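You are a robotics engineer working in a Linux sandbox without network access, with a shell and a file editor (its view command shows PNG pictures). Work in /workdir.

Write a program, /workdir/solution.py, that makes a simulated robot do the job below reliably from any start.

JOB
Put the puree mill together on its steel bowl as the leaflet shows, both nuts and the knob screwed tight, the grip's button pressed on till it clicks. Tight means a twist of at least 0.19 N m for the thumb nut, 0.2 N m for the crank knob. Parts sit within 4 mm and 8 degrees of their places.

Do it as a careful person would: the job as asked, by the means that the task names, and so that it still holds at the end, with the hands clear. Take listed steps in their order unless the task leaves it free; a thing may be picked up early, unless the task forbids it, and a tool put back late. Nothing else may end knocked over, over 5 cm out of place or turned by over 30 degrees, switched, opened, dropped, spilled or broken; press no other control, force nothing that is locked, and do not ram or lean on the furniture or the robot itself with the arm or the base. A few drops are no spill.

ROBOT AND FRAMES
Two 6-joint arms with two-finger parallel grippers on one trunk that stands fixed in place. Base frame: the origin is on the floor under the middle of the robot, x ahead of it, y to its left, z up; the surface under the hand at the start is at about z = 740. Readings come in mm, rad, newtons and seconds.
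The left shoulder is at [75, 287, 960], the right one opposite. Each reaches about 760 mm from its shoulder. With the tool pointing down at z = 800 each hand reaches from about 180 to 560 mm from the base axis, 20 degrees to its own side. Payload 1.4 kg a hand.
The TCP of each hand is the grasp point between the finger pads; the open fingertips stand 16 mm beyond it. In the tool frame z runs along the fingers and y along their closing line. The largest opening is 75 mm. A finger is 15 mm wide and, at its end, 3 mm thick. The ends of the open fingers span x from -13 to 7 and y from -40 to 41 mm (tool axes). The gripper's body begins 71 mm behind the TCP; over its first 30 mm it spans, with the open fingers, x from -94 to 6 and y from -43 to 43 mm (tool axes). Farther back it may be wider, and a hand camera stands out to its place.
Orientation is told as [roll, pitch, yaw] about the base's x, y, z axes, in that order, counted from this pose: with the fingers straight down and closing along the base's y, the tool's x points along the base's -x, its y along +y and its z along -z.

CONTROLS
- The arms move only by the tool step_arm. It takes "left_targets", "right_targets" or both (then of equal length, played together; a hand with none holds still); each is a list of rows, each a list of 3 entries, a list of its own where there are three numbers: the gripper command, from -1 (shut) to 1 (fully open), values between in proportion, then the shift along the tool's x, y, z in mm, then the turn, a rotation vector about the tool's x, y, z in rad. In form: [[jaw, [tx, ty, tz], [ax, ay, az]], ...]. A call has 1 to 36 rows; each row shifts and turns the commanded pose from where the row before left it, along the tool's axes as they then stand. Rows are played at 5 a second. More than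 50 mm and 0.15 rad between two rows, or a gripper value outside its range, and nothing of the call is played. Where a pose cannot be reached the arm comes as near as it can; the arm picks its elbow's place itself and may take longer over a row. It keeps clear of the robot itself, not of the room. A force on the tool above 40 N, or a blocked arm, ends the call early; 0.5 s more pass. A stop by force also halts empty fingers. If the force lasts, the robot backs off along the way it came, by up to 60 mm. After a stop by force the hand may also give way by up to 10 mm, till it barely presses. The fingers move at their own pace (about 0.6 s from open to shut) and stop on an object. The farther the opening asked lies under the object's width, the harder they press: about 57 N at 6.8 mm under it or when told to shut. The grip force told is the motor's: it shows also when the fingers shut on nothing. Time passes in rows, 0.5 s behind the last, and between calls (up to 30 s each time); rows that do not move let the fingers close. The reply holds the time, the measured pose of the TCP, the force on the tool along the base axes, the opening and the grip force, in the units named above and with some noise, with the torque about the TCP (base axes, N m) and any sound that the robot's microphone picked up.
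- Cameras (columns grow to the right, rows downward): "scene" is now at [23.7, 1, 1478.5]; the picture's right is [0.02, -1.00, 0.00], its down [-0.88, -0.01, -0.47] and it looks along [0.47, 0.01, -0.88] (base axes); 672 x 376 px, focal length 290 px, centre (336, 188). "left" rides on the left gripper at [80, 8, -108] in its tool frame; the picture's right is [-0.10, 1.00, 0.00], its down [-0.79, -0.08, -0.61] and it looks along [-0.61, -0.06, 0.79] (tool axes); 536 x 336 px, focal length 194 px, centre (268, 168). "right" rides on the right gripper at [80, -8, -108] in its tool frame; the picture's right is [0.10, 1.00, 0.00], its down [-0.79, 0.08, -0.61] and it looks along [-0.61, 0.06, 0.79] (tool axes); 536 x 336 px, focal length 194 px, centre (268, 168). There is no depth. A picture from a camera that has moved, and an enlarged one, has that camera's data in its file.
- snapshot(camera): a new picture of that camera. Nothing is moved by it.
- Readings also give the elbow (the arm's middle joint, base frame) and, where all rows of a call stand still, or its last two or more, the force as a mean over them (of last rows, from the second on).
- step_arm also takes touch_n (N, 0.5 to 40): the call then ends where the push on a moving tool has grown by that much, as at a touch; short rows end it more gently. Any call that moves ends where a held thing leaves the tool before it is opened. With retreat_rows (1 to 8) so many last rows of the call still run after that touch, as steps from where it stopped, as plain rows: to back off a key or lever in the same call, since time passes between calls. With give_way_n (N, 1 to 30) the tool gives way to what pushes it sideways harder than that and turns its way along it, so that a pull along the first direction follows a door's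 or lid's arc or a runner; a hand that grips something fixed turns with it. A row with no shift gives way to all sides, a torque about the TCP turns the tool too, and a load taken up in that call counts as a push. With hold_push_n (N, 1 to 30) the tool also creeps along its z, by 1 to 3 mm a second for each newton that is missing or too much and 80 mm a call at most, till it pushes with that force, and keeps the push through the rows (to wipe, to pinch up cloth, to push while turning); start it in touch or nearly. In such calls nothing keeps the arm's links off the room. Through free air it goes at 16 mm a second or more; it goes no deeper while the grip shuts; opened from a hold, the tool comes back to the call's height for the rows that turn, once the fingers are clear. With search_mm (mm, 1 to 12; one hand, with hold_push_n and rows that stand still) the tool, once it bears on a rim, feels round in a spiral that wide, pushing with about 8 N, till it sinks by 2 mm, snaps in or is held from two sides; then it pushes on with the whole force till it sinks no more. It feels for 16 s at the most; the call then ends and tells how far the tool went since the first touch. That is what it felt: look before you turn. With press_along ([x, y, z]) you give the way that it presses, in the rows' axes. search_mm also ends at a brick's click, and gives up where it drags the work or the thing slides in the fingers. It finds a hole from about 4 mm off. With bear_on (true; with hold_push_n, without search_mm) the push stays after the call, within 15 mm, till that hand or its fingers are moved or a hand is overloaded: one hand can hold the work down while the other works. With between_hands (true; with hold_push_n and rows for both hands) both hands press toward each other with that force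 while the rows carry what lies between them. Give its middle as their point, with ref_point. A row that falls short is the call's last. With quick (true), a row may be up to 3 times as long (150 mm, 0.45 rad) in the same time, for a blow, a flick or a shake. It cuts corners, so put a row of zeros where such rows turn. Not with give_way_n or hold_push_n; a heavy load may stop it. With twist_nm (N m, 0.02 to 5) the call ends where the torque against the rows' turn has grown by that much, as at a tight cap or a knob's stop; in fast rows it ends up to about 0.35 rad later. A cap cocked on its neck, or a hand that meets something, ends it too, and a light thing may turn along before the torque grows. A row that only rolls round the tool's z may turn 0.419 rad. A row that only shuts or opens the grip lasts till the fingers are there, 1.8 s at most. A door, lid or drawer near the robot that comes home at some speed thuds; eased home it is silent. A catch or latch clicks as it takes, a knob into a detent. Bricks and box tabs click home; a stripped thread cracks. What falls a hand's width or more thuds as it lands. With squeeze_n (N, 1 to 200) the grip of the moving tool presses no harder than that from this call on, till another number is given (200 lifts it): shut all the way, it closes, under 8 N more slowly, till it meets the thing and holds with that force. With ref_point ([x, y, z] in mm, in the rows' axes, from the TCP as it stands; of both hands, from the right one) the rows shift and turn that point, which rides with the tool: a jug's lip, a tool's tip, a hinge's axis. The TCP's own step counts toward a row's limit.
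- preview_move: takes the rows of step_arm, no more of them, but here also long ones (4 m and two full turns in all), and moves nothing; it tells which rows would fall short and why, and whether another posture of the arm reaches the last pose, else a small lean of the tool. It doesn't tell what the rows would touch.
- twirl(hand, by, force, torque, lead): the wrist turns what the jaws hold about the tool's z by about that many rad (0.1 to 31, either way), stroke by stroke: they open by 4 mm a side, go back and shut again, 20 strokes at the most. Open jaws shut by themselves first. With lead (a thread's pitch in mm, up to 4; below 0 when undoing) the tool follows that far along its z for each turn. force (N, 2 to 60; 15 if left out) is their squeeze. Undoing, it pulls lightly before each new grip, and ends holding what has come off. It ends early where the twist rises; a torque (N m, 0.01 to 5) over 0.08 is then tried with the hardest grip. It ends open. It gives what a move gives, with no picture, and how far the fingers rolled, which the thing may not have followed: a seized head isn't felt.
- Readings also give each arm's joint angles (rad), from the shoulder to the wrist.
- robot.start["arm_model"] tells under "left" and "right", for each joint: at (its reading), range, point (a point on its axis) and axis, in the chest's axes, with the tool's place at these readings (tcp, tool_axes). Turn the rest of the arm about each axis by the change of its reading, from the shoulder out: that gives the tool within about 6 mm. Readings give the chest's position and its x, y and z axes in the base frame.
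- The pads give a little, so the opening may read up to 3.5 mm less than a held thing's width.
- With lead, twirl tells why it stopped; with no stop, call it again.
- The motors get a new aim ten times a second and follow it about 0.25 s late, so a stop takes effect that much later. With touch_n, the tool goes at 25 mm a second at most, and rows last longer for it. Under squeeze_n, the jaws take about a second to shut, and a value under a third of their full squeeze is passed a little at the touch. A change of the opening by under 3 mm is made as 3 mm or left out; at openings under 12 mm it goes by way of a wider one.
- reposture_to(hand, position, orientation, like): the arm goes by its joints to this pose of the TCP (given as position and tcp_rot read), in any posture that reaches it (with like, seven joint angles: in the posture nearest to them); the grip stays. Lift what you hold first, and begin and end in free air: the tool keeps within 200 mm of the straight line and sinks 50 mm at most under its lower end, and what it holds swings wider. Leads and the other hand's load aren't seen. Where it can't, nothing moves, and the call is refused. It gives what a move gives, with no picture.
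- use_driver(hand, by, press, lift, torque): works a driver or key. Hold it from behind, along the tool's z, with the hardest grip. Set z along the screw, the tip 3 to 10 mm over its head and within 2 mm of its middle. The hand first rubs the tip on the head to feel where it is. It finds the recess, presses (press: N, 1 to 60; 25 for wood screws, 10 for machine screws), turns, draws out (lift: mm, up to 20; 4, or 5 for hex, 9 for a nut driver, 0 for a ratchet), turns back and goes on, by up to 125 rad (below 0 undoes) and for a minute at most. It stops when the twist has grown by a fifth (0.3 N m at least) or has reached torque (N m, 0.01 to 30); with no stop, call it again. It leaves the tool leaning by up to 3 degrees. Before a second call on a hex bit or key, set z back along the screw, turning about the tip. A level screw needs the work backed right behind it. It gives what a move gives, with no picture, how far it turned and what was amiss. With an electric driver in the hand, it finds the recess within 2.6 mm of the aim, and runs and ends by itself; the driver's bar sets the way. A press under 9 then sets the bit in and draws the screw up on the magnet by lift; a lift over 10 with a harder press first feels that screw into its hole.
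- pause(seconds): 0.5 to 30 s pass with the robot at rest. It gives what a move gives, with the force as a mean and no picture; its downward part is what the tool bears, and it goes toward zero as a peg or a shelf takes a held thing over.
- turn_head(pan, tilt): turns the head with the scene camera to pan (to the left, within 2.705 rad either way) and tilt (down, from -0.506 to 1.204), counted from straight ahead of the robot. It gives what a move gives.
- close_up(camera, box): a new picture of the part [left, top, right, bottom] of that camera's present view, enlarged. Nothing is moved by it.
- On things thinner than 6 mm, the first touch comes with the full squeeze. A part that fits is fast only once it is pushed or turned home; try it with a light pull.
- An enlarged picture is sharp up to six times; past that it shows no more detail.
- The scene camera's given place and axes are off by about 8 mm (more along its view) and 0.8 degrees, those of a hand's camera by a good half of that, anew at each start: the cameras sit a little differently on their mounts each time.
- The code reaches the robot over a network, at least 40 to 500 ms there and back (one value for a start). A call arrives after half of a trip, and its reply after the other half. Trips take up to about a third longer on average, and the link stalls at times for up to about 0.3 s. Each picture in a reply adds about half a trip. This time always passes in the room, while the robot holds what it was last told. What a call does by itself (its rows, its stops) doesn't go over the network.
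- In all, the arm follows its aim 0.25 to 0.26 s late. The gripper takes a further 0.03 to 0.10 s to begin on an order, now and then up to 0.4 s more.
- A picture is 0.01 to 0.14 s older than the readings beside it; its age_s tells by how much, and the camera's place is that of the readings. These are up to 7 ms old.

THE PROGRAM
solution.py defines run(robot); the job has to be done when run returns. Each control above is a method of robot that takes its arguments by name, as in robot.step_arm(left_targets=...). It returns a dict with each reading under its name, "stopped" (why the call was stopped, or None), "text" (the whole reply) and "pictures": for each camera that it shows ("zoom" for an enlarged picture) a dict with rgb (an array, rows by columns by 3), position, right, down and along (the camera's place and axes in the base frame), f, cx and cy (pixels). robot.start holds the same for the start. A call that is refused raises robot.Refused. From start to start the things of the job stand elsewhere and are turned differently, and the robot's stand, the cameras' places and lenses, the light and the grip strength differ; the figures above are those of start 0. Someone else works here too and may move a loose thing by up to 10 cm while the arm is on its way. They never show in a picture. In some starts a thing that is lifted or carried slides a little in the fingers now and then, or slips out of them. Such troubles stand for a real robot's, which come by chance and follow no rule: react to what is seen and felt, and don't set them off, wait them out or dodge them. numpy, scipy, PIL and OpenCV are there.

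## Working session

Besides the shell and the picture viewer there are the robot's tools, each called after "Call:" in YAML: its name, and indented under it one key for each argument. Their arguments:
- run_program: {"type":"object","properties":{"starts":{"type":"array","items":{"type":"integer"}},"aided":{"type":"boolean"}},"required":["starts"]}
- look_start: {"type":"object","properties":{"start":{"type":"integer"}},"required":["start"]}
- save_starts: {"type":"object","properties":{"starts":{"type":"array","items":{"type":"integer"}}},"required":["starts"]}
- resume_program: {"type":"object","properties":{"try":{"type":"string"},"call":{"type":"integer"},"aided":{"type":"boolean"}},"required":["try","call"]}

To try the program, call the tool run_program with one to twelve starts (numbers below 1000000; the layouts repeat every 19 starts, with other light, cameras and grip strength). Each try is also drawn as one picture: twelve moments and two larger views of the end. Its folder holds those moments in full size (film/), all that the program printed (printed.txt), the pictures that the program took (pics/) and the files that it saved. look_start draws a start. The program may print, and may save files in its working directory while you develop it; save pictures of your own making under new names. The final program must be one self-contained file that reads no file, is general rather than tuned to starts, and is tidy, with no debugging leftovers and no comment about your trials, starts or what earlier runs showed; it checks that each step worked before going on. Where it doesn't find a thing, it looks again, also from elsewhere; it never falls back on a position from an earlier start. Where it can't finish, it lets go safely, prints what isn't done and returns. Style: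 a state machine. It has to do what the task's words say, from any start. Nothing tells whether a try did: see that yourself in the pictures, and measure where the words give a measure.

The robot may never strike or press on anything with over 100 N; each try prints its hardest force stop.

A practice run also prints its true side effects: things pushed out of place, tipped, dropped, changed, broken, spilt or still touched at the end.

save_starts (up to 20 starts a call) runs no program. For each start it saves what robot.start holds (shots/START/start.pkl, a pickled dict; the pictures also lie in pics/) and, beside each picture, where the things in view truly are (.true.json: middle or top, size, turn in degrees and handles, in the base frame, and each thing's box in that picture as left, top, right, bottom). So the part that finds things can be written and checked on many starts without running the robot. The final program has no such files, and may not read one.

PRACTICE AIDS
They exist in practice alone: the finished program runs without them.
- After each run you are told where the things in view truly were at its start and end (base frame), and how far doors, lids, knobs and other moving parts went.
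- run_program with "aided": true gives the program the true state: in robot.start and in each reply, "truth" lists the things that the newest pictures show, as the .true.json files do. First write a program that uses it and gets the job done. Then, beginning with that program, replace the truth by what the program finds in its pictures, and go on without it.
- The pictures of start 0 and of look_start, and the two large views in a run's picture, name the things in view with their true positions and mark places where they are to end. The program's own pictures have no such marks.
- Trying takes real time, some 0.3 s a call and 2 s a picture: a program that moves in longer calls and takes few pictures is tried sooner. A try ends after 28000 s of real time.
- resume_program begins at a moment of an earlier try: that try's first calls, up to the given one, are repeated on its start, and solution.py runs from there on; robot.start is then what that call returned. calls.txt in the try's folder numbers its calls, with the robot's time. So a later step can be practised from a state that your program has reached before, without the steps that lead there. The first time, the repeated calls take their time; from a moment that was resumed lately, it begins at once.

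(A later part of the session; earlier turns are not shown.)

```bash
cd /workdir; cat src/50_arm.py src/60_bench.py
```

```text
# ---------------------------------------------------------------- the arms

class Kinematics:
    """Closed-form joint angles of an arm, from the model that the robot gives."""

    def __init__(self, model, chest):
        points, axes = np.array(model["point"]) + chest, np.array(model["axis"])
        tool = frame(np.array(model["tool_axes"]).T, np.array(model["tcp"]) + chest)
        self.limits = np.array(model["range"])[[0, 1, 3, 4, 5, 6]]
        self.base = points[0] * (1, 1, 0)
        wrist = points[6] + axes[6] * ((points[5] - points[6]) @ axes[6])
        self.wrist_in_tool = apply(inverse(tool), wrist)
        outward = np.cross(axes[1], UP)
        chain = [complex((p - self.base) @ outward, p[2]) for p in (points[1], points[3], points[4], wrist)]
        self.shoulder = chain[0]
        self.lengths = np.abs(np.diff(chain))
        self.signs = np.sign([axes[0, 2], -1, -1, -1, axes[5] @ outward, axes[6] @ tool[:3, 2]])
        self.zero = np.zeros(6)
        self.zero = np.array(model["at"])[[0, 1, 3, 4, 5, 6]] - self.solve(tool)[0]

    def solve(self, pose):
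        """Joint angles, points on the joints' axes and those axes; None where the arm is too short."""
        wrist = apply(pose, self.wrist_in_tool)
        azimuth = bearing(wrist - self.base)
        outward, across = heading(azimuth), heading(azimuth + np.pi / 2)
        along = pose[:3, 2]
        pitch = np.arctan2(along @ outward, -along[2]) - np.pi / 2
        upper, fore, neck = self.lengths
        knuckle = complex((wrist - self.base) @ outward, wrist[2]) - neck * np.exp(1j * pitch)
        line = knuckle - self.shoulder
        cosine = (abs(line) ** 2 + upper ** 2 - fore ** 2) / (2 * abs(line) * upper)
        if abs(cosine) >= 1:
            return None
        raised = np.angle(line) + np.arccos(cosine)
        elbow = self.shoulder + upper * np.exp(1j * raised)
        slope = np.angle(knuckle - elbow)
        swing_axis = unit(np.cross(along, across))
        roll = np.arctan2(-pose[:3, 1] @ swing_axis, pose[:3, 0] @ swing_axis)
        angles = [azimuth, raised, slope - raised, pitch - slope, np.arcsin(along @ across), wrapped(roll + np.pi)]
        points = [self.base + outward * p.real + UP * p.imag for p in (self.shoulder, elbow, knuckle)]
        return (self.zero + self.signs * angles, np.array([self.base, *points, wrist, wrist]),
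                np.array([UP, across, across, across, swing_axis, along]))

    def to_polar(self, pose):
        """The pose as numbers that can be blended without winding the wrist up."""
        offset, level = pose[:3, 3] - self.base, pose[:3, :3] @ TOOL_DOWN
        return np.r_[norm(offset[:2]), bearing(offset), offset[2], wrapped(yaw_of(level) - bearing(offset)),
                     rotvec_of(turn(-UP * yaw_of(level)) @ level)]

    def from_polar(self, polar):
        radius, azimuth, z, roll, *tilt = polar
        return frame(turn(UP * (azimuth + roll)) @ turn(tilt) @ TOOL_DOWN, self.base + radius * heading(azimuth) + z * UP)

    def sweep(self, start, end):
        """Poses about 20 mm apart on an arc round the shoulder."""
        first, last = self.to_polar(start), self.to_polar(end)
        count = int(norm((last - first) * (1, max(first[0], last[0]), 1, 120, 120, 120, 0)) / 20) + 1
        return [self.from_polar(polar) for polar in np.linspace(first, last, count + 1)[1:]]

    def balls(self, pose):
        """The wrist and the forearm as rows of x, y, z and radius."""
        solved = self.solve(pose)
        if solved is None:
            return np.array([[*apply(pose, self.wrist_in_tool), 90]])
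        (_, _, elbow, knuckle, wrist, _), axes = solved[1:]
        outward = axes[4] * np.sign(axes[4] @ (np.cross(axes[1], UP) + UP))
        centres = [*np.linspace(elbow, knuckle, 6), wrist, wrist + 55 * outward]
        return np.column_stack([centres, np.full(len(centres), 45)])

    def slack(self, pose):
        """How far the joints stay from their limits at this pose; below 0 it is out of reach."""
        solved = self.solve(pose)
        if solved is None:
            return -1.0
        stretch = self.lengths[:2].sum() - norm(solved[1][3] - solved[1][1])
        return min(np.min(solved[0] - self.limits[:, 0]), np.min(self.limits[:, 1] - solved[0]), (stretch - 6) / 60)


class PoseError:
    """Learns how the hand's true pose differs from the pose that its motors read."""

    NOISE = np.array([1.0, 1.0, 1.0, 0.004, 0.004, 0.004])

    def __init__(self, kinematics):
        self.kinematics = kinematics
        self.samples = []
        self.weights = None

    def basis(self, read):
        """Columns: the change of pose that each likely cause would bring, at its likely size."""
        solved = self.kinematics.solve(read)
        while solved is None:
            read = shifted(read, 10 * unit(self.kinematics.base + UP * read[2, 3] - read[:3, 3]) - 3 * UP)
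            solved = self.kinematics.solve(read)
        _, points, axes = solved
        none, columns = np.zeros(3), []
        for sweep, axis in zip(np.cross(axes, read[:3, 3] - points), axes):
            columns += [0.015 * np.r_[sweep, axis], 0.04 * np.r_[none, axis], 3e-5 * sweep[2] * np.r_[sweep, axis]]
        for axis in (*np.eye(3), *read[:3, :3].T, axes[1], np.cross(axes[1], UP), axes[4]):
            columns += [np.r_[4 * axis, none], np.r_[none, 0.004 * axis]]
        for axis in axes[3:5]:
            columns.append(np.r_[2 * np.cross(axis, read[:3, 0]), none])
        return np.array(columns).T

    def learn(self, read, true):
        self.samples = [s for s in self.samples if self.nearness(s[0], read) < 0.95]
        self.samples.append((read, self.basis(read), change_between(read, true)))
        rows = np.vstack([basis / self.NOISE[:, None] for _, basis, _ in self.samples])
        values = np.concatenate([error / self.NOISE for _, _, error in self.samples])
        self.weights = np.linalg.solve(rows.T @ rows + np.eye(rows.shape[1]), rows.T @ values)

    @staticmethod
    def nearness(one, other):
        change = change_between(one, other)
        return np.exp(-(norm(change[:3]) / 200) ** 2 - (norm(change[3:]) / 1.0) ** 2)

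    def at(self, read):
        if not self.samples:
            return np.zeros(6)
        last, basis, error = self.samples[-1]
        return self.basis(read) @ self.weights + self.nearness(last, read) * (error - basis @ self.weights)

    def true_pose(self, read):
        return nudged(read, self.at(read))

    def read_pose(self, true):
        read = true
        for _ in range(3):
            read = nudged(true, -self.at(read))
        return read


def tremble(row):
    return heading(1.5 * row) + 1.3 * np.sin(1.5 * row + 1) * UP


class Arm:
    """One arm with its gripper and camera, moved by true poses."""

    def __init__(self, robot, side):
        self.robot, self.side = robot, side
        self.reply = robot.start
        self.kinematics = Kinematics(robot.start["arm_model"][side], robot.start["chest position"])
        self.error = PoseError(self.kinematics)
        self.command = self.read
        self.opening = FULL_OPENING
        self.sag = np.zeros(6)
        self.held = self.hold = None
        self.mount = inverse(self.read) @ View(robot.start["pictures"][side]).told_pose

    def reading(self, name):
        return np.array(self.reply[f"{self.side}_{name}"])

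    @property
    def read(self):
        rotation = Rotation.from_euler("xyz", self.reading("tcp_rot")).as_matrix()
        return frame(rotation @ TOOL_DOWN, self.reading("position"))

    @property
    def pose(self):
        return self.error.true_pose(self.read)

    @property
    def bodies(self):
        pose = self.pose
        return [(PALM, pose)] + [(shape, pose @ place) for shape, place in fingers_at(self.reading("gripper_width"))]

    def balls(self, pose, opening):
        hand = hand_balls(int(np.ceil(opening)))
        return np.vstack([np.column_stack([apply(pose, hand[:, :3]), hand[:, 3]]), self.kinematics.balls(pose)])

    def slack(self, pose):
        return self.kinematics.slack(nudged(pose, -self.error.at(pose)))

    def within_reach(self, pose):
        """The pose, drawn in toward the shoulder as far as it has to be."""
        inward = unit((self.kinematics.base - pose[:3, 3]) * (1, 1, 0))
        poses = (shifted(pose, back * inward) for back in range(0, 300, 15))
        return next((nearer for nearer in poses if self.slack(nearer) > 0.02), pose)

    def command_for(self, pose):
        return nudged(self.error.read_pose(pose), -self.sag)

    def rows_through(self, commands, pace, spin=0.13):
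        """Rows that lead the commanded pose through the given ones, and the pose after each row."""
        rows, poses, last = [], [], self.command
        jaw = float(np.clip(2 * self.opening / FULL_OPENING - 1, -1, 1))
        for command in commands:
            change = change_between(last, command)
            count = int(max(1, np.ceil(norm(change[:3]) / pace), np.ceil(norm(change[3:]) / spin)))
            for _ in range(count):
                back = last[:3, :3].T
                rows.append([jaw, (back @ change[:3] / count).tolist(), (back @ change[3:] / count).tolist()])
                last = nudged(last, change / count)
                poses.append(last)
        return rows, poses

    def play(self, commands, pace=40.0, spin=0.13, **options):
        """Leads the commanded pose through the given ones; returns why it stopped early, or None."""
        rows, poses = self.rows_through(commands, pace, spin)
        for first in range(0, len(rows), 36):
            self.reply = self.robot.step_arm(**{f"{self.side}_targets": rows[first:first + 36]}, **options)
            if self.reply["stopped"] or "out of reach" in self.reply["text"]:
                self.command = self.read
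                return self.reply["stopped"] or "out of reach"
            self.command = poses[first:first + 36][-1]
        return None

    def move(self, *poses, **options):
        return self.play([self.command_for(pose) for pose in poses], **options)

    def shake_to(self, *poses, **options):
        """Ends a move with a fading tremble, which frees the joints from their friction."""
        commands = [self.command_for(pose) for pose in poses]
        return self.play(commands + [shifted(commands[-1], (4 - row / 4) * tremble(row)) for row in range(17)], **options)

    def note_sag(self):
        self.sag = change_between(self.command, self.read)

    def look(self, table):
        """A picture from the hand; where it shows enough table, the hand's true pose is learnt."""
        view = View(self.robot.snapshot(camera=self.side)["pictures"][self.side], self.pose @ self.mount)
        view.matched = (self.error.samples and table.locate(view, 14)) or table.locate(view, 60)
        if view.matched:
            self.error.learn(self.read, view.pose @ inverse(self.mount))
        return view

    def find_fingers(self, wide):
        """Corrects the camera's place on the hand by where it sees the fingers."""
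        fingers = fingers_at(self.reading("gripper_width"))
        rough = Fit(fingers, wide.pose @ inverse(self.mount), [wide], (7, 5, 8, 0, 0, 0))
        tips = np.vstack([apply(rough.pose @ place, shape.points[shape.points[:, 2] > -15]) for shape, place in fingers])
        fine = Fit(fingers, rough.pose, [close_up(self.robot, self.side, wide, tips), wide], (2, 2, 2, 0.003, 0.003, 0.003))
        trace("fingers", self.side, change_between(self.mount, inverse(fine.pose) @ wide.pose), fine.score)
        if fine.score > 0.6:
            self.mount = inverse(fine.pose) @ wide.pose


def close_up(robot, camera, wide, points, border=6.0):
    """An enlarged picture of the part of a wide view that holds the points."""
    pixels = wide.project(points)
    low, high = pixels.min(axis=0) - border, pixels.max(axis=0) + border
    size = np.ceil(wide.size * np.clip(np.max((high - low) / wide.size), 1 / 6, 0.9))
    corner = np.clip(np.round((low + high - size) / 2), 0, wide.size - size)
    box = [int(v) for v in (*corner, *(corner + size))]
    return View(robot.close_up(camera=camera, box=box)["pictures"]["zoom"], wide.pose)



# ---------------------------------------------------------------- the bench: what is where, and how to get there

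class Bench:
    """The robot's picture of the table and the things on it."""

    def __init__(self, robot):
        self.robot = robot
        self.arms = [Arm(robot, side) for side in SIDES]
        self.parts = make_parts()
        self.fixtures = [(trunk_shape(), np.eye(4))]
        self.scene = self.tiles = self.table = None

    def other(self, arm):
        return self.arms[arm is self.arms[0]]

    def standing(self, *left_out):
        carried = [arm.held for arm in self.arms]
        return [part for part in self.parts.values() if part.pose is not None and part not in (*left_out, *carried)]

    # ------------------------------------------------------------ calibration

    def take_tiles(self):
        self.tiles = [close_up(self.robot, "scene", self.scene,
                               [(x + dx, y + dy, TABLE_Z) for dx in (0, 300) for dy in (0, 460)], border=2)
                      for x in (150, 450) for y in (-690, -230, 230)]

    def map_table(self):
        """Maps the table from the scene camera and levels that map by pictures from the hands."""
        for arm in self.arms:
            arm.move(tool_pose((260, 400 * SIDES[arm.side], 1000)), park_pose(arm))
        self.robot.turn_head(pan=0.0, tilt=1.05)
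        self.scene = View(self.robot.snapshot(camera="scene")["pictures"]["scene"])
        self.take_tiles()
        self.table = TableMap(self.tiles)
        sights = []
        for arm in self.arms:
            for y, yaw in ((420, 10 * DEG), (200, -20 * DEG)):
                arm.move(tool_pose((380, y * SIDES[arm.side], 930), yaw * SIDES[arm.side]))
                view = arm.look(self.table)
                arm.find_fingers(view)
                if view.matched:
                    sights.append((arm, arm.read, view, self.scene.project(view.matched[1])))
            arm.move(tool_pose((260, 400 * SIDES[arm.side], 1000)))

        def misses(x):
            scene_pose = nudged(self.scene.pose, np.r_[0, 0, 0, x[:2], 0])
            return np.concatenate([(view.project(self.scene.on_level(pixels, pose=scene_pose), nudged(view.pose, change))
                                    - view.matched[0]).ravel()
                                   for (_, _, view, pixels), change in zip(sights, x[2:].reshape(-1, 6))])

        x = least_squares(misses, np.zeros(2 + 6 * len(sights)), x_scale="jac").x
        for (_, _, view, _), change in zip(sights, x[2:].reshape(-1, 6)):
            view.pose = nudged(view.pose, change)
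        self.set_cameras(nudged(self.scene.pose, np.r_[0, 0, 0, x[:2], 0]), sights)
        return sights

    def set_cameras(self, scene_pose, sights):
        for view in (self.scene, *self.tiles):
            view.pose = scene_pose
        self.table = TableMap(self.tiles)
        for arm in self.arms:
            arm.error = PoseError(arm.kinematics)
        for arm, read, view, _ in sights:
            arm.error.learn(read, view.pose @ inverse(arm.mount))

    def scale_map(self, sights):
        """Sets the map's scale by the sizes of the large parts."""
        heights, weights = [], []
        for name in ("hopper", "bar", "disc", "bowl"):
            part = self.parts[name]
            view = close_up(self.robot, "scene", self.scene, apply(part.pose, part.shape.points))
            fit = self.fit(part, [view], (8, 8, 12, 0, 0, 0.01))
            heights.append(fit.change[2])
            weights.append(1 / (fit.covariance[2, 2] + 0.2))
        weights = np.array(weights) * (np.abs(heights - np.median(heights)) < 2.5) + 1e-6
        foot = np.r_[self.scene.pose[:2, 3], TABLE_Z]
        shrink = np.average(heights, weights=weights) / (self.scene.pose[2, 3] - TABLE_Z)
        trace("scale", np.array(heights), weights)
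        for thing in (self.scene, *(view for _, _, view, _ in sights), *self.standing()):
            thing.pose = shifted(thing.pose, shrink * (foot - thing.pose[:3, 3]))
        self.set_cameras(self.scene.pose, sights)

    # ------------------------------------------------------------ measuring

    def in_the_way(self, *left_out):
        bodies = [part.body for part in self.standing(*left_out)]
        for arm in self.arms:
            bodies += arm.bodies
            if arm.held and arm.held not in left_out:
                bodies.append((arm.held.shape, arm.pose @ arm.hold))
        return bodies

    def fit(self, part, views, spread):
        spread = np.multiply(spread, (1, 1, 1, 1, 1, part.period > 0))
        return Fit([(part.shape, np.eye(4))], part.pose, views, spread, self.in_the_way(part))

    def fit_held(self, arm, views, slide=2.5):
        """Measures how the held part lies between the fingers."""
        pads = frame(position=(0, 0, 10))
        fit = Fit([(arm.held.shape, inverse(pads) @ arm.hold)], arm.pose @ pads, views,
                  (slide, 0.7, slide, 0.012, 0.03 * slide, 0.05 if arm.held.width < 6 else 0.012), self.in_the_way(arm.held))
        fit.hold = inverse(arm.pose) @ fit.pose @ inverse(pads) @ arm.hold
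        return fit

    # ------------------------------------------------------------ room and routes

    def room(self, balls, parts):
        """The least gap between the balls and the parts or the fixtures."""
        centres, radii = balls[:, :3], balls[:, 3]
        gap = min(40.0, np.min(clearance(centres, self.fixtures) - radii))
        for part in parts:
            near = norm(centres - part.pose[:3, 3]) - radii < np.hypot(part.radius, part.height) + gap
            if near.any():
                gap = min(gap, np.min(clearance(centres[near], [part.body]) - radii[near]))
        return gap

    def room_on_the_way(self, arm, pose):
        balls = arm.balls(pose, max(arm.opening, arm.reading("gripper_width")))
        if arm.held:
            points = apply(pose @ arm.hold, arm.held.shape.points[::4])
            balls = np.vstack([balls, np.column_stack([points, np.full(len(points), arm.held.radius / 8)])])
        other = self.other(arm)
        others = other.balls(other.read, other.opening)
        apart = np.min(cdist(balls[:, :3], others[:, :3]) - balls[:, 3:] - others[:, 3])
        return min(self.room(balls, self.standing()), apart - 15, np.min(balls[:, 2] - balls[:, 3]) - TABLE_Z)

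    def route(self, arm, goal):
        """Poses that lead up, over and down to the goal with room to spare, or None."""
        start, kinematics = arm.pose, arm.kinematics
        ends = [(pose[:3, 3], min(self.room_on_the_way(arm, pose) - 2, 3)) for pose in (start, goal)]
        for rise, draw_in in itertools.product(range(0, 300, 35), (0, 90, 180)):
            level = max(start[2, 3], goal[2, 3]) + rise
            corners = [start]
            for pose, back in ((start, 0), (start, draw_in), (goal, draw_in), (goal, 0)):
                polar = kinematics.to_polar(pose)
                polar[0], polar[2] = max(polar[0] - back, min(polar[0], 240)), level
                corners.append(arm.within_reach(kinematics.from_polar(polar)))
            poses = [pose for a, b in zip(corners, [*corners[1:], goal]) if not np.allclose(a, b)
                     for pose in kinematics.sweep(a, b)]
            needs = [min(16, *(room + 0.3 * max(norm(pose[:2, 3] - end[:2]) - 5, 0) for end, room in ends))
                     for pose in poses]
            if all(self.room_on_the_way(arm, pose) > need for pose, need in zip(poses, needs)) \
                    and all(arm.slack(pose) > -0.02 for pose in poses):
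                return poses or [goal]
        return None

    def travel(self, arm, goal, shake=False):
        poses = self.route(arm, goal)
        if poses is None and norm(self.other(arm).pose[:3, 3] - park_pose(self.other(arm))[:3, 3]) > 50:
            self.park(self.other(arm))
            poses = self.route(arm, goal)
        if poses is None:
            raise Setback(f"the {arm.side} arm finds no free way")
        stopped = (arm.shake_to if shake else arm.move)(*poses[::-2][::-1], pace=45)
        if stopped:
            raise Setback(f"the {arm.side} arm was stopped on its way: {stopped}")

    def park(self, arm):
        poses = self.route(arm, park_pose(arm))
        if poses is None or arm.move(*poses[::-2][::-1], pace=45):
            raise Setback(f"the {arm.side} arm cannot get out of the way")


def park_pose(arm):
    return tool_pose((120, 530 * SIDES[arm.side], 1000), 70 * DEG * SIDES[arm.side])


def trace(*words):
    print(*words)
```

```bash
cd /workdir; cat dev/exp2.py dev/mock.py dev/lib.py dev/base.py solution.py
```

```text
from lib import *
from exp import P,box_pts,extra,st
import io
NAMES={'mill bowl':'bowl','mill hopper':'hopper','sieve disc':'disc','mill paddle':'paddle','mill spring':'spring','thrust collar':'collar','cross bar':'bar','mill crank':'crank','wooden grip':'grip','thumb nut':'first nut','crank knob':'knob','grip button':'button','bar rest':'rest'}
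FITS=[]
_init=Fit.__init__
def _logged(self,*a,**k):
    t=time.process_time();_init(self,*a,**k); FITS.append((self,time.process_time()-t))
    for f,_ in FITS[-6:-5]:
        for v in f.views: v.edge_cache={};v.__dict__.pop('smooth',None)
View.__getstate__=lambda v:{k:x for k,x in v.__dict__.items() if k not in('smooth','edge_cache')}
View.__setstate__=lambda v,d:v.__dict__.update(d,edge_cache={})
Fit.__init__=_logged
def shape_ids(bench):
    d={p.name:p.shape for p in bench.parts.values()};d.update(finger=mill.FINGER,palm=mill.PALM)
    return d
def dump(obj,bench,name):
    ids={id(v):k for k,v in shape_ids(bench).items()};ids[id(bench.robot)]='robot';ids[id(bench.fixtures)]='fixtures'
    class Pk(pickle.Pickler):
        def persistent_id(s,o): return ids.get(id(o))
    with open(name,'wb') as f: Pk(f).dump(obj)
def undump(name,robot=None):
    start=pickle.load(open('/workdir/shots/0/start.pkl','rb'))
    b=Bench(types.SimpleNamespace(start=start));d=shape_ids(b);d.update(robot=robot,fixtures=b.fixtures)
    class Up(pickle.Unpickler):
        def persistent_load(s,i): return d[i]
    for k,v in d.items():
        if isinstance(v,Shape): v.name=k
    return Up(open(name,'rb')).load()
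def ncalls(robot): return robot.base+sum(e[0] not in('note','start') for e in robot.log)
def checkpoint(bench,tag):
    n=ncalls(bench.robot);dump((n,bench),bench,f'ck_{tag}.pkl');print('== checkpoint',tag,'call',n)
def restore(robot,run,tag):
    robot.base,bench=undump(glob.glob('/workdir/runs/%03d_*'%run)[0]+f'/ck_{tag}.pkl',robot);return bench
def from_truth(bench,i):
    sys.path.insert(0,'/workdir');from lay import things
    for t in things(i):
        if t['name'] not in NAMES: continue
        p=bench.parts[NAMES[t['name']]]
        if p.pose is not None: p=bench.parts['second nut']
        p.pose=upright(*t['centre'][:2],t['foot_top_z'][0],t['yaw']*DEG)@frame(position=(-25*(p.name=='crank'),0,0))
    for p in bench.parts.values():
        vs=sorted(bench.tiles,key=lambda v:np.abs(v.project(p.pose[:3,3])/v.size-.5).max())[:1]
        p.pose=bench.fit(p,vs,(8,8,0,0,0,.05)).pose
def truth(r,*names):
    return [(t['name'],t['centre'],t['yaw'],t['tilt'],t['foot_top_z']) for t in r.get('truth',[]) if NAMES.get(t['name']) in names]
def last_truth(robot,*names):
    for e in robot.log[::-1]:
        if e[2] and truth(e[2],*names): return truth(e[2],*names)
def runner(go):
    def run(robot):
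        robot=Log(robot);robot.base=0;box=[]
        try: go(robot,box)
        finally:
            if box: dump((robot.log,FITS),box[0],'log2.pkl')
    return run
def fit_sheet(run,sel,size=(400,300),cols=4):
    log,F=undump(glob.glob('/workdir/runs/%03d_*'%run)[0]+'/log2.pkl')
    ims=[]
    for i in sel:
        if i>=len(F): break
        f=F[i][0]
        for v in f.views: ims.append(overlay(v,[(s,f.pose@p) for s,p in f.shapes],f.others,size=size,label=f'{i} {f.shapes[0][0].name} {f.score:.2f}',margin=25))
    save_img(ims,cols)
def zoom(bench,arm,wide,pts): return close_up(bench.robot,arm.side,wide,pts)
def pts(part,pose=None): return apply(part.pose if pose is None else pose,part.shape.points)
def err(arm,goal): return show(change_between(goal,arm.pose))
def settle(bench,arm,goal,tol=.6,n=3,tag=''):
    for i in range(n):
        arm.shake_to(goal);arm.note_sag();v=arm.look(bench.table);e=err(arm,goal)
        print('  settle',tag,e,'sag',show(arm.sag),bool(v.matched) and len(v.matched[0]))
        if norm(e[:2])<tol and abs(e[2])<1.5*tol and norm(e[3:])<tol: break
    return v
def watch_pose(arm,point,dist=320,elev=25*DEG,lean=42*DEG):
    yaw=bearing(point-arm.kinematics.base);T=tool_pose((0,0,0),yaw,lean)
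    eye=point+dist*(UP*np.sin(elev)-heading(yaw)*np.cos(elev))
    return shifted(T,eye-apply(T,arm.mount[:3,3]))
def choose(bench,arm,part,seats,leans=(0,),rollmax=9):
    best=None;others=bench.standing(part)
    for lean in leans:
        for g in part.grasps(lean*DEG):
            T=part.pose@g
            if min(arm.slack(T),arm.slack(shifted(T,40*UP)))<.05: continue
            r=min(bench.room(arm.balls(shifted(T,z*UP),part.width+14),others) for z in range(0,160,20))
            if r<2: continue
            sc=min(r,12)-2*abs(arm.kinematics.to_polar(T)[3])-abs(lean)/5
            if seats is None: cand=[(sc,g,None)]
            else: cand=[(sc+min(8,bench.room(arm.balls(s@g,part.width+8),others))-4*abs(arm.kinematics.to_polar(s@g)[3]),g,s) for s in seats if arm.slack(shifted(s@g,50*UP))>.05]
            for c in cand:
                if best is None or c[0]>best[0]: best=c
    print('choose',part.name,round(best[0],1),arm.kinematics.to_polar(part.pose@best[1]))
    return best[1:]
def pick(bench,arm,part,g,lift=30):
    arm.opening=part.width+(22 if part.width<10 else 14)
    up=part.height-part.tip_z+15
    bench.travel(arm,arm.within_reach(shifted(part.pose@g,up*UP)))
    v=arm.look(bench.table);z=zoom(bench,arm,v,pts(part))
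    f=bench.fit(part,[z],(4,4,0,0,0,.05));print('pick',part.name,'fit',len(FITS)-1,show(f.change),round(f.score,2));part.pose=f.pose
    settle(bench,arm,part.pose@g,1.,2,'grasp')
    arm.opening=0;arm.play([arm.command]*3);st(arm,'  closed')
    arm.held,arm.hold=part,inverse(g)
    arm.shake_to(shifted(part.pose@g,lift*UP),pace=10);arm.note_sag();st(arm,'  lifted')
def face(arm,seat,roll=0):
    T=seat@inverse(arm.hold);best=None
    return min((seat@upright(0,0,0,a) for a in np.arange(72)*5*DEG),key=lambda s:abs(arm.kinematics.to_polar(s@inverse(arm.hold))[3]-roll))
def release(bench,arm,seat,up,by=18):
    part=arm.held;arm.opening=part.width+by;arm.play([arm.command]*2);st(arm,'  opened')
    arm.held=None;part.pose=seat;arm.note_sag()
    arm.move(shifted(arm.pose,up*UP),pace=15)
def hover(bench,arm,seat,height,host,spot,half=22):
    part=arm.held;o=bench.other(arm)
    bench.travel(arm,shifted(seat@inverse(arm.hold),height*UP),shake=True);arm.note_sag()
    o.opening=75;bench.travel(o,watch_pose(o,np.r_[bench.parts['bowl'].pose[:2,3],890]))
    box=np.vstack([pts(part,arm.pose@arm.hold),box_pts(spot,half)])
    vs=[zoom(bench,a,a.look(bench.table),box) for a in(arm,o)]
    for sub in([0],[1],[0,1]):
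        f=bench.fit_held(arm,[vs[i] for i in sub]);print('  held',sub,len(FITS)-1,show(f.change),round(f.score,2),f.seen)
        if len(sub)<2: FITS.pop()
    arm.hold=f.hold
    for sub in([0],[1],[0,1]):
        f=bench.fit(host,[vs[i] for i in sub],(2,2,1 if len(sub)>1 else 0,.002,.002,.01));print('  host',sub,len(FITS)-1,f.pose[:3,3]-host.pose[:3,3],f.change[3:]/DEG,round(f.score,2),f.seen)
        if len(sub)<2: FITS.pop()
    seat=f.pose@inverse(host.pose)@seat;host.pose=f.pose
    return seat
def verify(bench,arm,part,ref):
    vs=[zoom(bench,a,a.look(bench.table),pts(part)) for a in(arm,bench.other(arm))]
    f=bench.fit(part,vs,(3,3,3,.03,.03,.05));part.pose=f.pose
    print('verify',part.name,len(FITS)-1,show(f.change),round(f.score,2),'at',f.pose[:3,3],'rel',show(change_between(ref,f.pose)),last_truth(bench.robot,part.name.replace('second','first')))
def sink(arm,goal,amp=2.5,step=1.,**k):
    a=arm.command;b=arm.command_for(goal);c=change_between(a,b);n=int(norm(c[:3])/step)+1
    return arm.play([shifted(nudged(a,c*(i+1)/n),amp*heading(1.5*i)) for i in range(n)]+[b],**k)
from exp2 import *
import exp2
class MockRobot:
    Refused=RuntimeError
    def __init__(s,start):
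        s.start=start;s.r={k:v for k,v in start.items() if k not in('pictures','truth')};s.r['text']='';s.r['stopped']=None
        s.T={h:frame(Rotation.from_euler('xyz',start[h+'_tcp_rot']).as_matrix()@TOOL_DOWN,start[h+'_position']) for h in SIDES}
    def out(s):
        for h,T in s.T.items(): s.r[h+'_position']=T[:3,3].copy();s.r[h+'_tcp_rot']=Rotation.from_matrix(T[:3,:3]@TOOL_DOWN).as_euler('xyz')
        return dict(s.r)
    def step_arm(s,**k):
        for h in SIDES:
            rows=k.get(h+'_targets',[])
            assert len(rows)<=36
            for j,t,a in rows:
                assert norm(np.array(t))<=50*(3 if k.get('quick') else 1) and norm(np.array(a))<=.15*(3 if k.get('quick') else 1)
                s.T[h]=s.T[h]@frame(turn(a),t);s.r[h+'_gripper_width']=(j+1)*37.5;s.r['time']+=.2
        s.r['time']=round(s.r['time']+.7,1)
        return s.out()
    def __getattr__(s,n): return lambda **k:s.out()
class FakeFit:
    def __init__(s,shapes,guess,views,spread,others=()): s.pose=guess;s.change=np.zeros(6);s.score=.7;s.seen=300;s.covariance=np.eye(6)*1e-4;FITS.append(0)
def patch():
    fake=types.SimpleNamespace(matched=([1],[1]),pose=I4)
    mill.Fit=FakeFit;Arm.look=lambda *a:fake;mill.close_up=exp2.close_up=lambda *a,**k:fake;exp2.dump=lambda *a:None
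if __name__=='__main__':
    patch();import runpy
    start=pickle.load(open('/workdir/shots/0/start.pkl','rb'));m=MockRobot(start)
    _r=exp2.restore
    def restore(robot,*a):
        b=_r(robot,*a)
        for arm in b.arms: m.T[arm.side]=arm.command;m.r[arm.side+'_gripper_width']=arm.opening
        return b
    exp2.restore=restore
    runpy.run_path('/workdir/solution.py')['run'](m)
import glob,sys,types,pickle,time,os,json
_src=''.join(open(f).read() for f in sorted(glob.glob('/workdir/src/*.py')))
open('/workdir/dev/_mill_%d.py'%os.getpid(),'w').write(_src); os.replace('/workdir/dev/_mill_%d.py'%os.getpid(),'/workdir/dev/mill.py')
sys.dont_write_bytecode=True
import mill
from mill import *
from base import Log
np.set_printoptions(precision=2,suppress=True,linewidth=200)
def show(c): return np.r_[c[:3],c[3:]/DEG]
def load(run):
    d=glob.glob('/workdir/runs/%03d_*'%int(run))[0]
    return pickle.load(open(d+'/log.pkl','rb'))
def save_img(ims,cols=2,name='/workdir/m.png'):
    h=max(i.shape[0] for i in ims);w=max(i.shape[1] for i in ims)
    W=np.zeros((h*((len(ims)+cols-1)//cols),w*cols,3),np.uint8)
    for j,i in enumerate(ims): W[h*(j//cols):h*(j//cols)+i.shape[0],w*(j%cols):w*(j%cols)+i.shape[1]]=i if i.ndim==3 else i[...,None]
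    cv2.imwrite(name,W[...,::-1])
I4=np.eye(4)
def bright(rgb,gain=1.25,gamma=.75): return np.clip(255*(rgb/255.*gain)**gamma,0,255).astype(np.uint8)
def overlay(view,bodies,others=(),size=(536,400),crop=True,label='',margin=12):
    t=EdgeTrack(view,bodies,others)
    px=view.project(t.points)
    lo,hi=(px.min(0)-margin,px.max(0)+margin) if crop and len(px) else (np.zeros(2),view.size-1.)
    s=np.min(np.array(size)/(hi-lo)); o=(lo+hi)/2-np.array(size)/2/s
    im=cv2.warpAffine(bright(view.rgb),np.array([[s,0,-o[0]*s],[0,s,-o[1]*s]]),size,flags=cv2.INTER_CUBIC)
    for p in np.round((px-o)*s).astype(int):
        if 0<=p[0]<size[0] and 0<=p[1]<size[1]: im[p[1],p[0]:p[0]+2]=(255,0,255) if im[p[1],p[0],0]<im[p[1],p[0],1]+30. else (0,255,255)
    cv2.putText(im,str(label),(3,12),0,.45,(255,255,0))
    return im
def plane(v,o,ex,ey,xr,yr,s,step=10,gain=1.25,gamma=.75):
    X,Y=np.meshgrid(np.arange(xr[0],xr[1],1/s),np.arange(yr[1],yr[0],-1/s))
    uv=v.project(np.array(o)+X[...,None]*ex+Y[...,None]*ey).astype(np.float32)
    im=bright(cv2.remap(v.rgb,uv[...,0],uv[...,1],cv2.INTER_CUBIC),gain,gamma)
    ov=im.copy()
    for x in range(int(np.ceil(xr[0]/step))*step,int(xr[1]),step):
        u=int(round((x-xr[0])*s)); cv2.line(ov,(u,0),(u,im.shape[0]),(0,0,255),1); cv2.putText(im,str(x),(u+1,10),0,.35,(255,255,0))
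    for y in range(int(np.ceil(yr[0]/step))*step,int(yr[1]),step):
        u=int(round((yr[1]-y)*s)); cv2.line(ov,(0,u),(im.shape[1],u),(0,0,255),1); cv2.putText(im,str(y),(0,u-1),0,.35,(255,255,0))
    return cv2.addWeighted(im,.8,ov,.2,0)
def side(v,o,xr,yr,s,step=5,**k):
    o=np.array(o,float);return plane(v,o,unit(np.cross(o-v.pose[:3,3],UP)),UP,xr,yr,s,step,**k)
import numpy as np, pickle, time
from scipy.spatial.transform import Rotation as Rot
R0=np.diag([-1.,1,-1])
np.set_printoptions(precision=2,suppress=True,linewidth=200)
def rot_of(rpy): return Rot.from_euler('xyz',rpy).as_matrix()@R0
def T_(R,p):
    T=np.eye(4);T[:3,:3]=R;T[:3,3]=p;return T
def pose(x,y,z,yaw=0,tilt=0):
    return T_(Rot.from_euler('yz',[-tilt,yaw],degrees=True).as_matrix()@R0,[x,y,z])
def read(r,h): return T_(rot_of(r[h+'_tcp_rot']),r[h+'_position'])
def diff(A,B):
    return np.r_[A[:3,3]-B[:3,3],np.degrees(Rot.from_matrix(A[:3,:3]@B[:3,:3].T).as_rotvec())]
def rows_to(A,B,jaw=1,step=40,ang=0.13):
    p0,Ra,p1,Rb=A[:3,3],A[:3,:3],B[:3,3],B[:3,:3]
    rv=Rot.from_matrix(Ra.T@Rb).as_rotvec()
    n=int(max(1,np.ceil(np.linalg.norm(p1-p0)/step),np.ceil(np.linalg.norm(rv)/ang)))
    rows=[];R=Ra
    for i in range(n):
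        rows.append([jaw,(R.T@(p1-p0)/n).tolist(),(rv/n).tolist()])
        R=R@Rot.from_rotvec(rv/n).as_matrix()
    return rows
def fk(m,q,chest=(0,0,960)):
    T=np.eye(4)
    for p,a,q0,qq in zip(m['point'],m['axis'],m['at'],q):
        a=np.array(a,float);p=np.array(p,float)
        if not a.any(): continue
        R=Rot.from_rotvec(a/np.linalg.norm(a)*(qq-q0)).as_matrix()
        T=T@T_(R,p-R@p)
    Rt=Rot.from_matrix(np.array(m['tool_axes']).T).as_matrix()
    return T_(np.eye(3),chest)@T@T_(Rt,m['tcp'])
class Log:
    def __init__(s,robot): s.r=robot;s.log=[('start',{},robot.start)];s.start=robot.start;s.Refused=robot.Refused
    def __getattr__(s,n):
        def f(**k):
            t=time.time();r=getattr(s.r,n)(**k);r['wall']=time.time()-t;s.log.append((n,k,r));return r
        return f
    def note(s,*a): s.log.append(('note',a,None))
    def save(s): pickle.dump(s.log,open('log.pkl','wb'))
import sys; sys.path.insert(0,'/workdir/dev')
from exp2 import *
def peek(b,arm,part,seat):
    o=b.other(arm);box=box_pts(seat[:3,3]+14*UP,40)
    vs=[zoom(b,a,a.look(b.table),box) for a in(arm,o)]
    held=arm.held;arm.held=None;part.pose=shifted(seat,7*UP)
    f=b.fit(part,vs,(2,2,5,.04,.04,0));arm.held=held
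    print('peek',len(FITS)-1,show(change_between(seat,f.pose)),round(f.score,2),'hand',arm.pose[:3,3]-seat[:3,3],round(180-tilt_of(arm.pose)/DEG,1),round(arm.kinematics.to_polar(arm.pose)[3],2),[t[1:4] for t in last_truth(b.robot,'first nut','hopper') or[]])
def go(robot,box):
    b=restore(robot,12,'bar');box.append(b);L,R=b.arms;p=b.parts
    p['paddle'].pose=upright(*p['paddle'].pose[:3,3],54*DEG)
    H=p['hopper'].pose
    part=p['first nut'];g,_=choose(b,L,part,None);pick(b,L,part,g)
    seat=face(L,H@upright(86,0,72))
    seat=hover(b,L,seat,28,p['hopper'],seat[:3,3]+5*UP);T=seat@inverse(L.hold)
    settle(b,L,shifted(T,16*UP),.5,3);sink(L,shifted(T,4*UP),step=1.);st(L,'down');peek(b,L,part,seat)
    checkpoint(b,'nutdown')
    for k in (dict(by=6),dict(by=31),dict(by=31),dict(by=31,torque=.25)):
        L.reply=robot.twirl(hand='left',lead=1,**k);L.command=L.read;st(L,'twirl');peek(b,L,part,seat)
    checkpoint(b,'nut1')
run=runner(go)
```

```bash
cd /workdir; cat dev/exp.py; cat runs/013_start0/printed.txt; tail -30 runs/013_start0/calls.txt | cut -c1-200; ls runs/013_start0 runs/012_start0; cat runs/012_start0/printed.txt | tail -60
```

```text
from lib import *
def park_pose(h): sg=SIDES[h]; return tool_pose([120,sg*530,1000],sg*70*DEG)
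def setup(robot):
    arms={h:Arm(robot,h) for h in SIDES}
    for h,a in arms.items(): a.move(tool_pose([260,SIDES[h]*400,1000]),park_pose(h))
    robot.turn_head(pan=0,tilt=1.05)
    wide=View(robot.snapshot(camera='scene')['pictures']['scene'])
    tiles=[close_up(robot,'scene',wide,[[x+a,y+b,740] for a in(0,300) for b in (0,460)],2) for x in (150,450) for y in(-690,-230,230)]
    table=TableMap(tiles)
    seen=[]
    for h,a in arms.items():
        for y,yaw in((420,10),(200,-20)):
            a.move(tool_pose([380,SIDES[h]*y,930],SIDES[h]*yaw*DEG))
            v=a.look(table); seen.append((a,a.read,v,v.matched[0],wide.project(v.matched[1])))
        a.move(tool_pose([260,SIDES[h]*400,1000]))
    def res(x):
        T=nudged(wide.pose,np.r_[0,0,0,x[:2],0])
        return np.concatenate([(v.project(wide.on_level(us,pose=T),nudged(v.pose,x[2+6*i:8+6*i]))-uv).ravel() for i,(a,rd,v,uv,us) in enumerate(seen)])
    x=least_squares(res,np.zeros(2+6*len(seen)),x_scale='jac').x
    print('scene tilt',x[:2]/DEG)
    T=nudged(wide.pose,np.r_[0,0,0,x[:2],0])
    for v in tiles+[wide]: v.pose=T
    for a in arms.values(): a.error.samples=[]
    for i,(a,rd,v,uv,us) in enumerate(seen): a.error.learn(rd,nudged(v.pose,x[2+6*i:8+6*i])@inverse(a.mount))
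    return arms,wide,tiles,TableMap(tiles)
def box_pts(c,s): return np.array(c)+np.array(list(itertools.product((-.5,.5),repeat=3)))*s
def P(x,y,z,yaw=0,lean=0): return tool_pose([x,y,z],yaw*DEG,lean*DEG)
import re
def extra(r): return [l for l in r['text'].split('\n') if not re.match(r'(left_|right_|chest|head|time|taken|left joints|right joints|[\d.]+ times)',l)]
def st(a,tag=''):
    print(tag,a.side[0],a.reply['time'],'true',a.pose[:3,3],'read-cmd',show(change_between(a.command,a.read)),'F',a.reading('ft_force'),'T',a.reading('wrist_torque'),'g',a.reading('gripper_width'),a.reading('gripper_force'),*extra(a.reply))
choose first nut 10.4 [361.39  -0.43 760.     0.8    0.     0.     0.  ]
pick first nut fit 0 [-0.08  0.06 -0.   -0.    0.    0.  ] 0.74
  settle grasp [-2.63 -0.86 -3.22 -0.03 -0.31  0.01] sag [-3.97 -0.75 -0.41  0.4  -0.15  0.06] 332
  settle grasp [ 0.32  0.26 -1.61  0.06  0.08 -0.12] sag [-3.44  0.48 -1.87  0.46 -0.02  0.19] 355
  closed l 462.1 true [388.2  148.41 758.39] read-cmd [-3.44  0.28 -1.87  0.46 -0.02  0.08] F [-2.5 -0.2  0.1] T [-0.03 -0.03  0.01] g 24.6 57.2
  lifted l 466.9 true [387.15 147.83 789.07] read-cmd [-4.18 -0.04 -2.79  0.55  0.19 -0.04] F [-0.1  0.4 -0.9] T [-0.02  0.01  0.01] g 24.6 57.1
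  held [0] 1 [ 0.12  0.07 -1.35  0.12  0.06 -0.  ] 0.65 184
  held [1] 1 [ 0.29  0.1  -1.33 -0.18 -0.88 -0.  ] 0.79 88
  held [0, 1] 1 [ 0.15  0.07 -1.36 -0.11 -0.07 -0.  ] 0.67 272
  host [0] 2 [ 0.22 -0.03  0.  ] [0.04 0.01 0.65] 0.49 197
  host [1] 2 [-0.19 -0.24  0.  ] [-0.01  0.    0.37] 0.62 227
  host [0, 1] 2 [ 0.04 -0.07 -0.02] [0.12 0.05 0.64] 0.56 422
  settle  [-0.66  2.11 -1.31  0.45  0.21  0.17] sag [-4.23 -0.16 -3.52  0.86  0.29  0.25] 253
  settle  [ 0.68 -0.49  1.04 -0.35 -0.37  0.06] sag [-3.69 -0.31 -2.33  0.48 -0.08  0.3 ] 249
  settle  [ 0.19 -0.79  0.62 -0.24 -0.17 -0.25] sag [-3.39 -1.13 -1.67  0.3  -0.22  0.08] 244
down l 493.9 true [363.94  94.65 902.37] read-cmd [-4.06 -0.1   6.08  0.05 -0.39  0.12] F [ 5.5 -4.3  5.9] T [0.04 0.09 0.03] g 24.6 56.6
peek 3 [-1.45  0.28 11.95 -0.35 -0.2   0.  ] 0.69 hand [-1.39  0.25 30.62] 0.3 -0.02 [([355.0, 7.0, 842.0], 84.0, 0), ([362.0, 93.0, 891.0], -65.0, 1), ([514.0, 171.0, 747.0], -157.0, 0)]
== checkpoint nutdown call 263
twirl l 517.2 true [367.21  98.75 899.72] read-cmd [0. 0. 0. 0. 0. 0.] F [-0.4 -0.3 -1.4] T [ 0.01 -0.07 -0.02] g 0.0 44.0 heard: thud fingers rolled: 1.571 strokes: 2 stopped: the grip shut on nothing
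peek 4 [ 1.08 -5.11  7.41 -1.59  2.06 -0.  ] 0.06 hand [ 2.31  2.66 29.7 ] 0.6 -2.01 [([355.0, 7.0, 842.0], 84.0, 0), ([644.0, 268.0, 753.0], -6.0, 90)]
twirl l 520.5 true [366.77  96.41 901.69] read-cmd [0. 0. 0. 0. 0. 0.] F [ 0.2  0.  -0.8] T [-0.03 -0.03 -0.01] g 0.0 43.7 fingers rolled: 0.0 strokes: 0 stopped: the jaws are shut, and hold nothing
peek 5 [ 0.78 -3.23  7.93  1.54  3.17 -0.01] 0.06 hand [ 2.41  2.67 29.68] 0.6 -2.01 [([355.0, 7.0, 842.0], 84.0, 0), ([644.0, 268.0, 753.0], -6.0, 90)]
twirl l 523.9 true [366.87  96.42 901.67] read-cmd [0. 0. 0. 0. 0. 0.] F [-0.1  0.3 -1.4] T [0.01 0.01 0.03] g 0.0 44.0 fingers rolled: 0.0 strokes: 0 stopped: the jaws are shut, and hold nothing
peek 6 [ 1.14 -4.68  7.61  0.11  1.35 -0.  ] 0.06 hand [ 2.19  2.59 29.75] 0.6 -2.01 [([355.0, 7.0, 842.0], 84.0, 0), ([644.0, 268.0, 753.0], -6.0, 90)]
twirl l 527.2 true [366.64  96.34 901.74] read-cmd [0. 0. 0. 0. 0. 0.] F [0.2 0.2 0.4] T [-0.04 -0.03 -0.03] g 0.0 43.6 fingers rolled: 0.0 strokes: 0 stopped: the jaws are shut, and hold nothing
peek 7 [ 0.92 -4.74  7.7  -0.51  0.97 -0.  ] 0.05 hand [ 2.36  2.62 29.73] 0.6 -2.01 [([355.0, 7.0, 842.0], 84.0, 0), ([644.0, 268.0, 753.0], -6.0, 90)]
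== checkpoint nut1 call 283
254 480.9 s snapshot
255 485.4 s step_arm
256 485.6 s snapshot
257 490.1 s step_arm
258 490.1 s snapshot
259 493.9 s step_arm
260 493.9 s snapshot
261 494.3 s close_up
262 494.5 s snapshot
263 494.8 s close_up
264 517.2 s twirl
265 517.3 s snapshot
266 517.7 s close_up
267 517.8 s snapshot
268 518.1 s close_up
269 520.5 s twirl
270 520.6 s snapshot
271 521.0 s close_up
272 521.2 s snapshot
273 521.5 s close_up
274 523.9 s twirl
275 524.0 s snapshot
276 524.4 s close_up
277 524.5 s snapshot
278 524.9 s close_up
279 527.2 s twirl
280 527.4 s snapshot
281 527.7 s close_up
282 527.9 s snapshot
283 528.2 s close_up
runs/012_start0:
calls.txt
ck_bar.pkl
ck_bardown.pkl
ck_collar.pkl
ck_spring.pkl
film
film.png
log2.pkl
pics
printed.txt
solution.py

runs/013_start0:
calls.txt
ck_nut1.pkl
ck_nutdown.pkl
film
film.png
log2.pkl
pics
printed.txt
solution.py
pick spring fit 1 [-7.16 -1.71 -0.   -0.    0.   -0.  ] 0.45
  settle grasp [-0.59  0.63 -1.22  0.17  0.49 -0.13] sag [-0.21 -0.81 -0.16  0.09 -0.09 -0.22] 708
  closed r 299.1 true [ 353.79 -296.68  758.79] read-cmd [-0.21 -1.61 -0.06 -0.01 -0.21 -0.12] F [-0.3 -0.3  0.6] T [ 0.    0.01 -0.01] g 17.9 56.5
  lifted r 303.9 true [ 352.09 -297.31  788.22] read-cmd [-2.54 -1.61 -1.79  0.03  0.17  0.13] F [ 1.3  0.4 -1.1] T [-0.01  0.03  0.01] g 17.9 56.7
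  held [0] 2 [ 0.04  0.02 -2.38  0.31  1.58 -0.07] 0.48 254
  held [1] 2 [ 0.2  -0.11 -2.02  0.17 -5.02 -0.03] 0.34 92
  held [0, 1] 2 [ 0.03  0.03 -2.35  0.43  1.48 -0.09] 0.46 340
  host [0] 3 [ 1.77  1.07 -0.  ] [-0.07 -0.1  -1.15] 0.3 500
  host [1] 3 [1.82 1.01 0.  ] [ 0.01  0.   -0.01] 0.24 281
  host [0, 1] 3 [1.81 1.1  0.07] [-0.06 -0.09 -1.13] 0.28 787
  settle  [ 2.81 -0.96  2.09  0.1  -0.53 -0.34] sag [-0.56 -1.78 -1.43 -0.16 -0.45 -0.22] 199
  settle  [-0.48 -0.7  -1.66 -0.36  0.23  0.17] sag [-0.78 -2.41 -2.7  -0.43 -0.23 -0.09] 202
down r 334.8 true [356.26   8.68 862.75] read-cmd [-0.59 -2.28  3.45 -0.45 -0.31 -0.13] F [0.2 1.  2.1] T [-0.02  0.01  0.  ] g 17.9 57.2
[ 0.22  0.15  1.14 -0.02 -0.08 -0.04]
[ 0.44  0.04  1.31  0.02 -0.12 -0.03]
  opened r 336.3 true [355.66   8.58 861.43] read-cmd [-1.39 -2.28  1.95 -0.45 -0.31 -0.13] F [ 0.3 -0.4  0.4] T [-0.04  0.03 -0.01] g 35.8 0.0
verify spring 4 [-0.57  0.28 -0.08 -1.27 -0.79  0.  ] 0.37 at [357.86  10.09 843.96] rel [ 0.54  0.34 -0.08 -0.01  1.49 -0.  ] [('mill spring', [357.0, 8.0, 851.0], -122.0, 0, [844.0, 859.0])]
== checkpoint spring call 179
choose collar 9.4 [366.44   0.36 758.2   -0.1    0.    -0.21  -0.  ]
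pick collar fit 5 [ 0.05 -0.03  0.   -0.    0.    0.  ] 0.75
  settle grasp [ 0.85  1.04 -0.59  0.43  0.18 -0.16] sag [-0.49 -0.91  1.38 -0.07 -0.16 -0.23] 395
  settle grasp [-1.1   0.26 -0.68  0.21  0.25  0.27] sag [-1.47 -0.73  0.86  0.11  0.06 -0.05] 392
  closed r 353.2 true [ 401.82 -169.46  757.9 ] read-cmd [-1.07 -0.83  1.26 -0.06  0.01  0.03] F [-2.1  0.   0.8] T [0.02 0.04 0.  ] g 24.1 57.0
  lifted r 358.1 true [ 400.65 -170.43  784.6 ] read-cmd [-3.39 -1.56 -2.66 -0.14  0.5  -0.15] F [ 1.3  1.2 -0.2] T [0.04 0.   0.  ] g 24.1 57.0
  held [0] 6 [-0.55 -0.02 -0.7   0.08 -0.25 -0.02] 0.77 236
  held [1] 6 [-1.12 -0.51 -0.43  0.06 -0.02 -0.01] 0.85 122
  held [0, 1] 6 [-0.78 -0.05 -0.35 -0.3  -0.48  0.06] 0.65 358
  host [0] 7 [0.67 0.09 0.  ] [-0.29  0.02 -4.4 ] 0.22 442
  host [1] 7 [ 0.19 -0.06  0.  ] [ 0.01  0.   -0.03] 0.24 281
  host [0, 1] 7 [ 0.57 -0.05  0.29] [-0.31  0.01 -3.38] 0.21 723
  settle  [ 0.11  0.73  1.11  0.38  0.19 -0.2 ] sag [-1.32 -1.06 -2.29 -0.17 -0.04 -0.28] 218
  settle  [-2.26 -0.52 -1.52 -0.18  0.15  0.19] sag [-2.84 -1.92 -3.75 -0.33  0.17 -0.15] 214
down r 381.2 true [355.67   8.37 876.7 ] read-cmd [-2.6  -1.6   1.45 -0.41  0.08  0.08] F [-0.9 -1.3  1.2] T [ 0.02 -0.02  0.01] g 24.1 57.2
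[ 0.25  0.34  0.17 -0.09 -0.09  0.23]
[ 0.3   0.33  0.26 -0.1  -0.07  0.23]
  opened r 382.8 true [356.19   8.73 874.76] read-cmd [-2.1  -1.2  -0.65 -0.27 -0.2   0.01] F [-4.4 -5.2 -1.1] T [ 0.07  0.   -0.02] g 44.0 0.1
verify collar 8 [-0.15 -0.55  0.07 -0.54 -0.59 -0.  ] 0.59 at [357.97  10.2  858.91] rel [0.41 0.4  0.07 0.76 0.24 0.01] [('thrust collar', [357.0, 9.0, 862.0], 150.0, 0, [859.0, 865.0])]
== checkpoint collar call 206
choose bar 12.6 [219.85  -0.54 766.91   1.5   -0.    -0.     0.  ]
pick bar fit 9 [-0.4   0.18 -0.    0.   -0.    0.  ] 0.78
  settle grasp [ 0.44  1.21 -0.82  0.32 -0.01  0.15] sag [-0.29  0.45 -0.66  0.37 -0.02 -0.03] 193
  settle grasp [-0.43  0.71 -0.02  0.1  -0.1   0.05] sag [-0.76  1.08 -0.37  0.41 -0.11  0.05] 202
  closed l 403.9 true [249.25 188.16 766.91] read-cmd [-0.46  0.48 -0.37  0.13 -0.1   0.05] F [ 0.3 -0.8  0.1] T [ 0.05  0.02 -0.01] g 25.2 56.8
  lifted l 408.7 true [249.05 186.95 797.16] read-cmd [-1.12 -0.   -0.11  0.39  0.21  0.05] F [-0.7 -0.2 -1.5] T [ 0.01 -0.01  0.  ] g 25.2 57.6
  held [0] 10 [-0.41  0.07  2.69  0.24  2.71  0.17] 0.66 357
  held [1] 10 [1.04 0.69 2.92 0.66 3.57 0.03] 0.82 466
  held [0, 1] 10 [-0.24 -0.06  2.42  0.93  3.34  0.35] 0.72 827
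  host [0] 11 [ 0.16 -0.37 -0.  ] [-0.01 -0.04 -0.43] 0.76 478
  host [1] 11 [ 0.06 -0.31 -0.  ] [-0.08  0.05  0.04] 0.62 909
  host [0, 1] 11 [ 0.12 -0.37 -0.01] [-0.09  0.06 -0.04] 0.65 1358
  settle  [ 0.26  1.46 -0.86  0.12  0.   -0.16] sag [-0.07  0.29 -2.11  0.45  0.12 -0.02] 136
  settle  [-0.07  0.94 -0.33  0.07  0.09  0.3 ] sag [ 0.    0.84 -2.36  0.48  0.25  0.21] 140
  settle  [-0.46 -0.67  0.63 -0.1  -0.19  0.03] sag [-0.85  0.   -1.42  0.28  0.1   0.12] 124
down l 443.4 true [359.99  33.03 891.39] read-cmd [ 0.21  0.12 16.61 -0.22 -0.6   0.3 ] F [-1.  -0.1  6. ] T [-0.15  0.03  0.  ] g 24.9 57.0
[ 1.13  0.04  9.88 -0.47 -0.71  0.17]
[ 0.81 -0.13 11.01 -0.6  -0.81 -0.03]
== checkpoint bardown call 231
  opened l 445.0 true [358.75  33.77 878.67] read-cmd [-0.69  1.02  2.61  0.51  0.26  0.24] F [-0.7  0.9  0.5] T [0.04 0.03 0.04] g 44.0 0.0
verify bar 12 [ 1.   -0.25 -0.44  0.13  0.01  0.15] 0.71 at [356.83   9.1  865.7 ] rel [ 0.35  0.97 -0.45  0.    0.13  0.15] [('cross bar', [356.0, 8.0, 869.0], 84.0, 0, [866.0, 872.0])]
== checkpoint bar call 237
```

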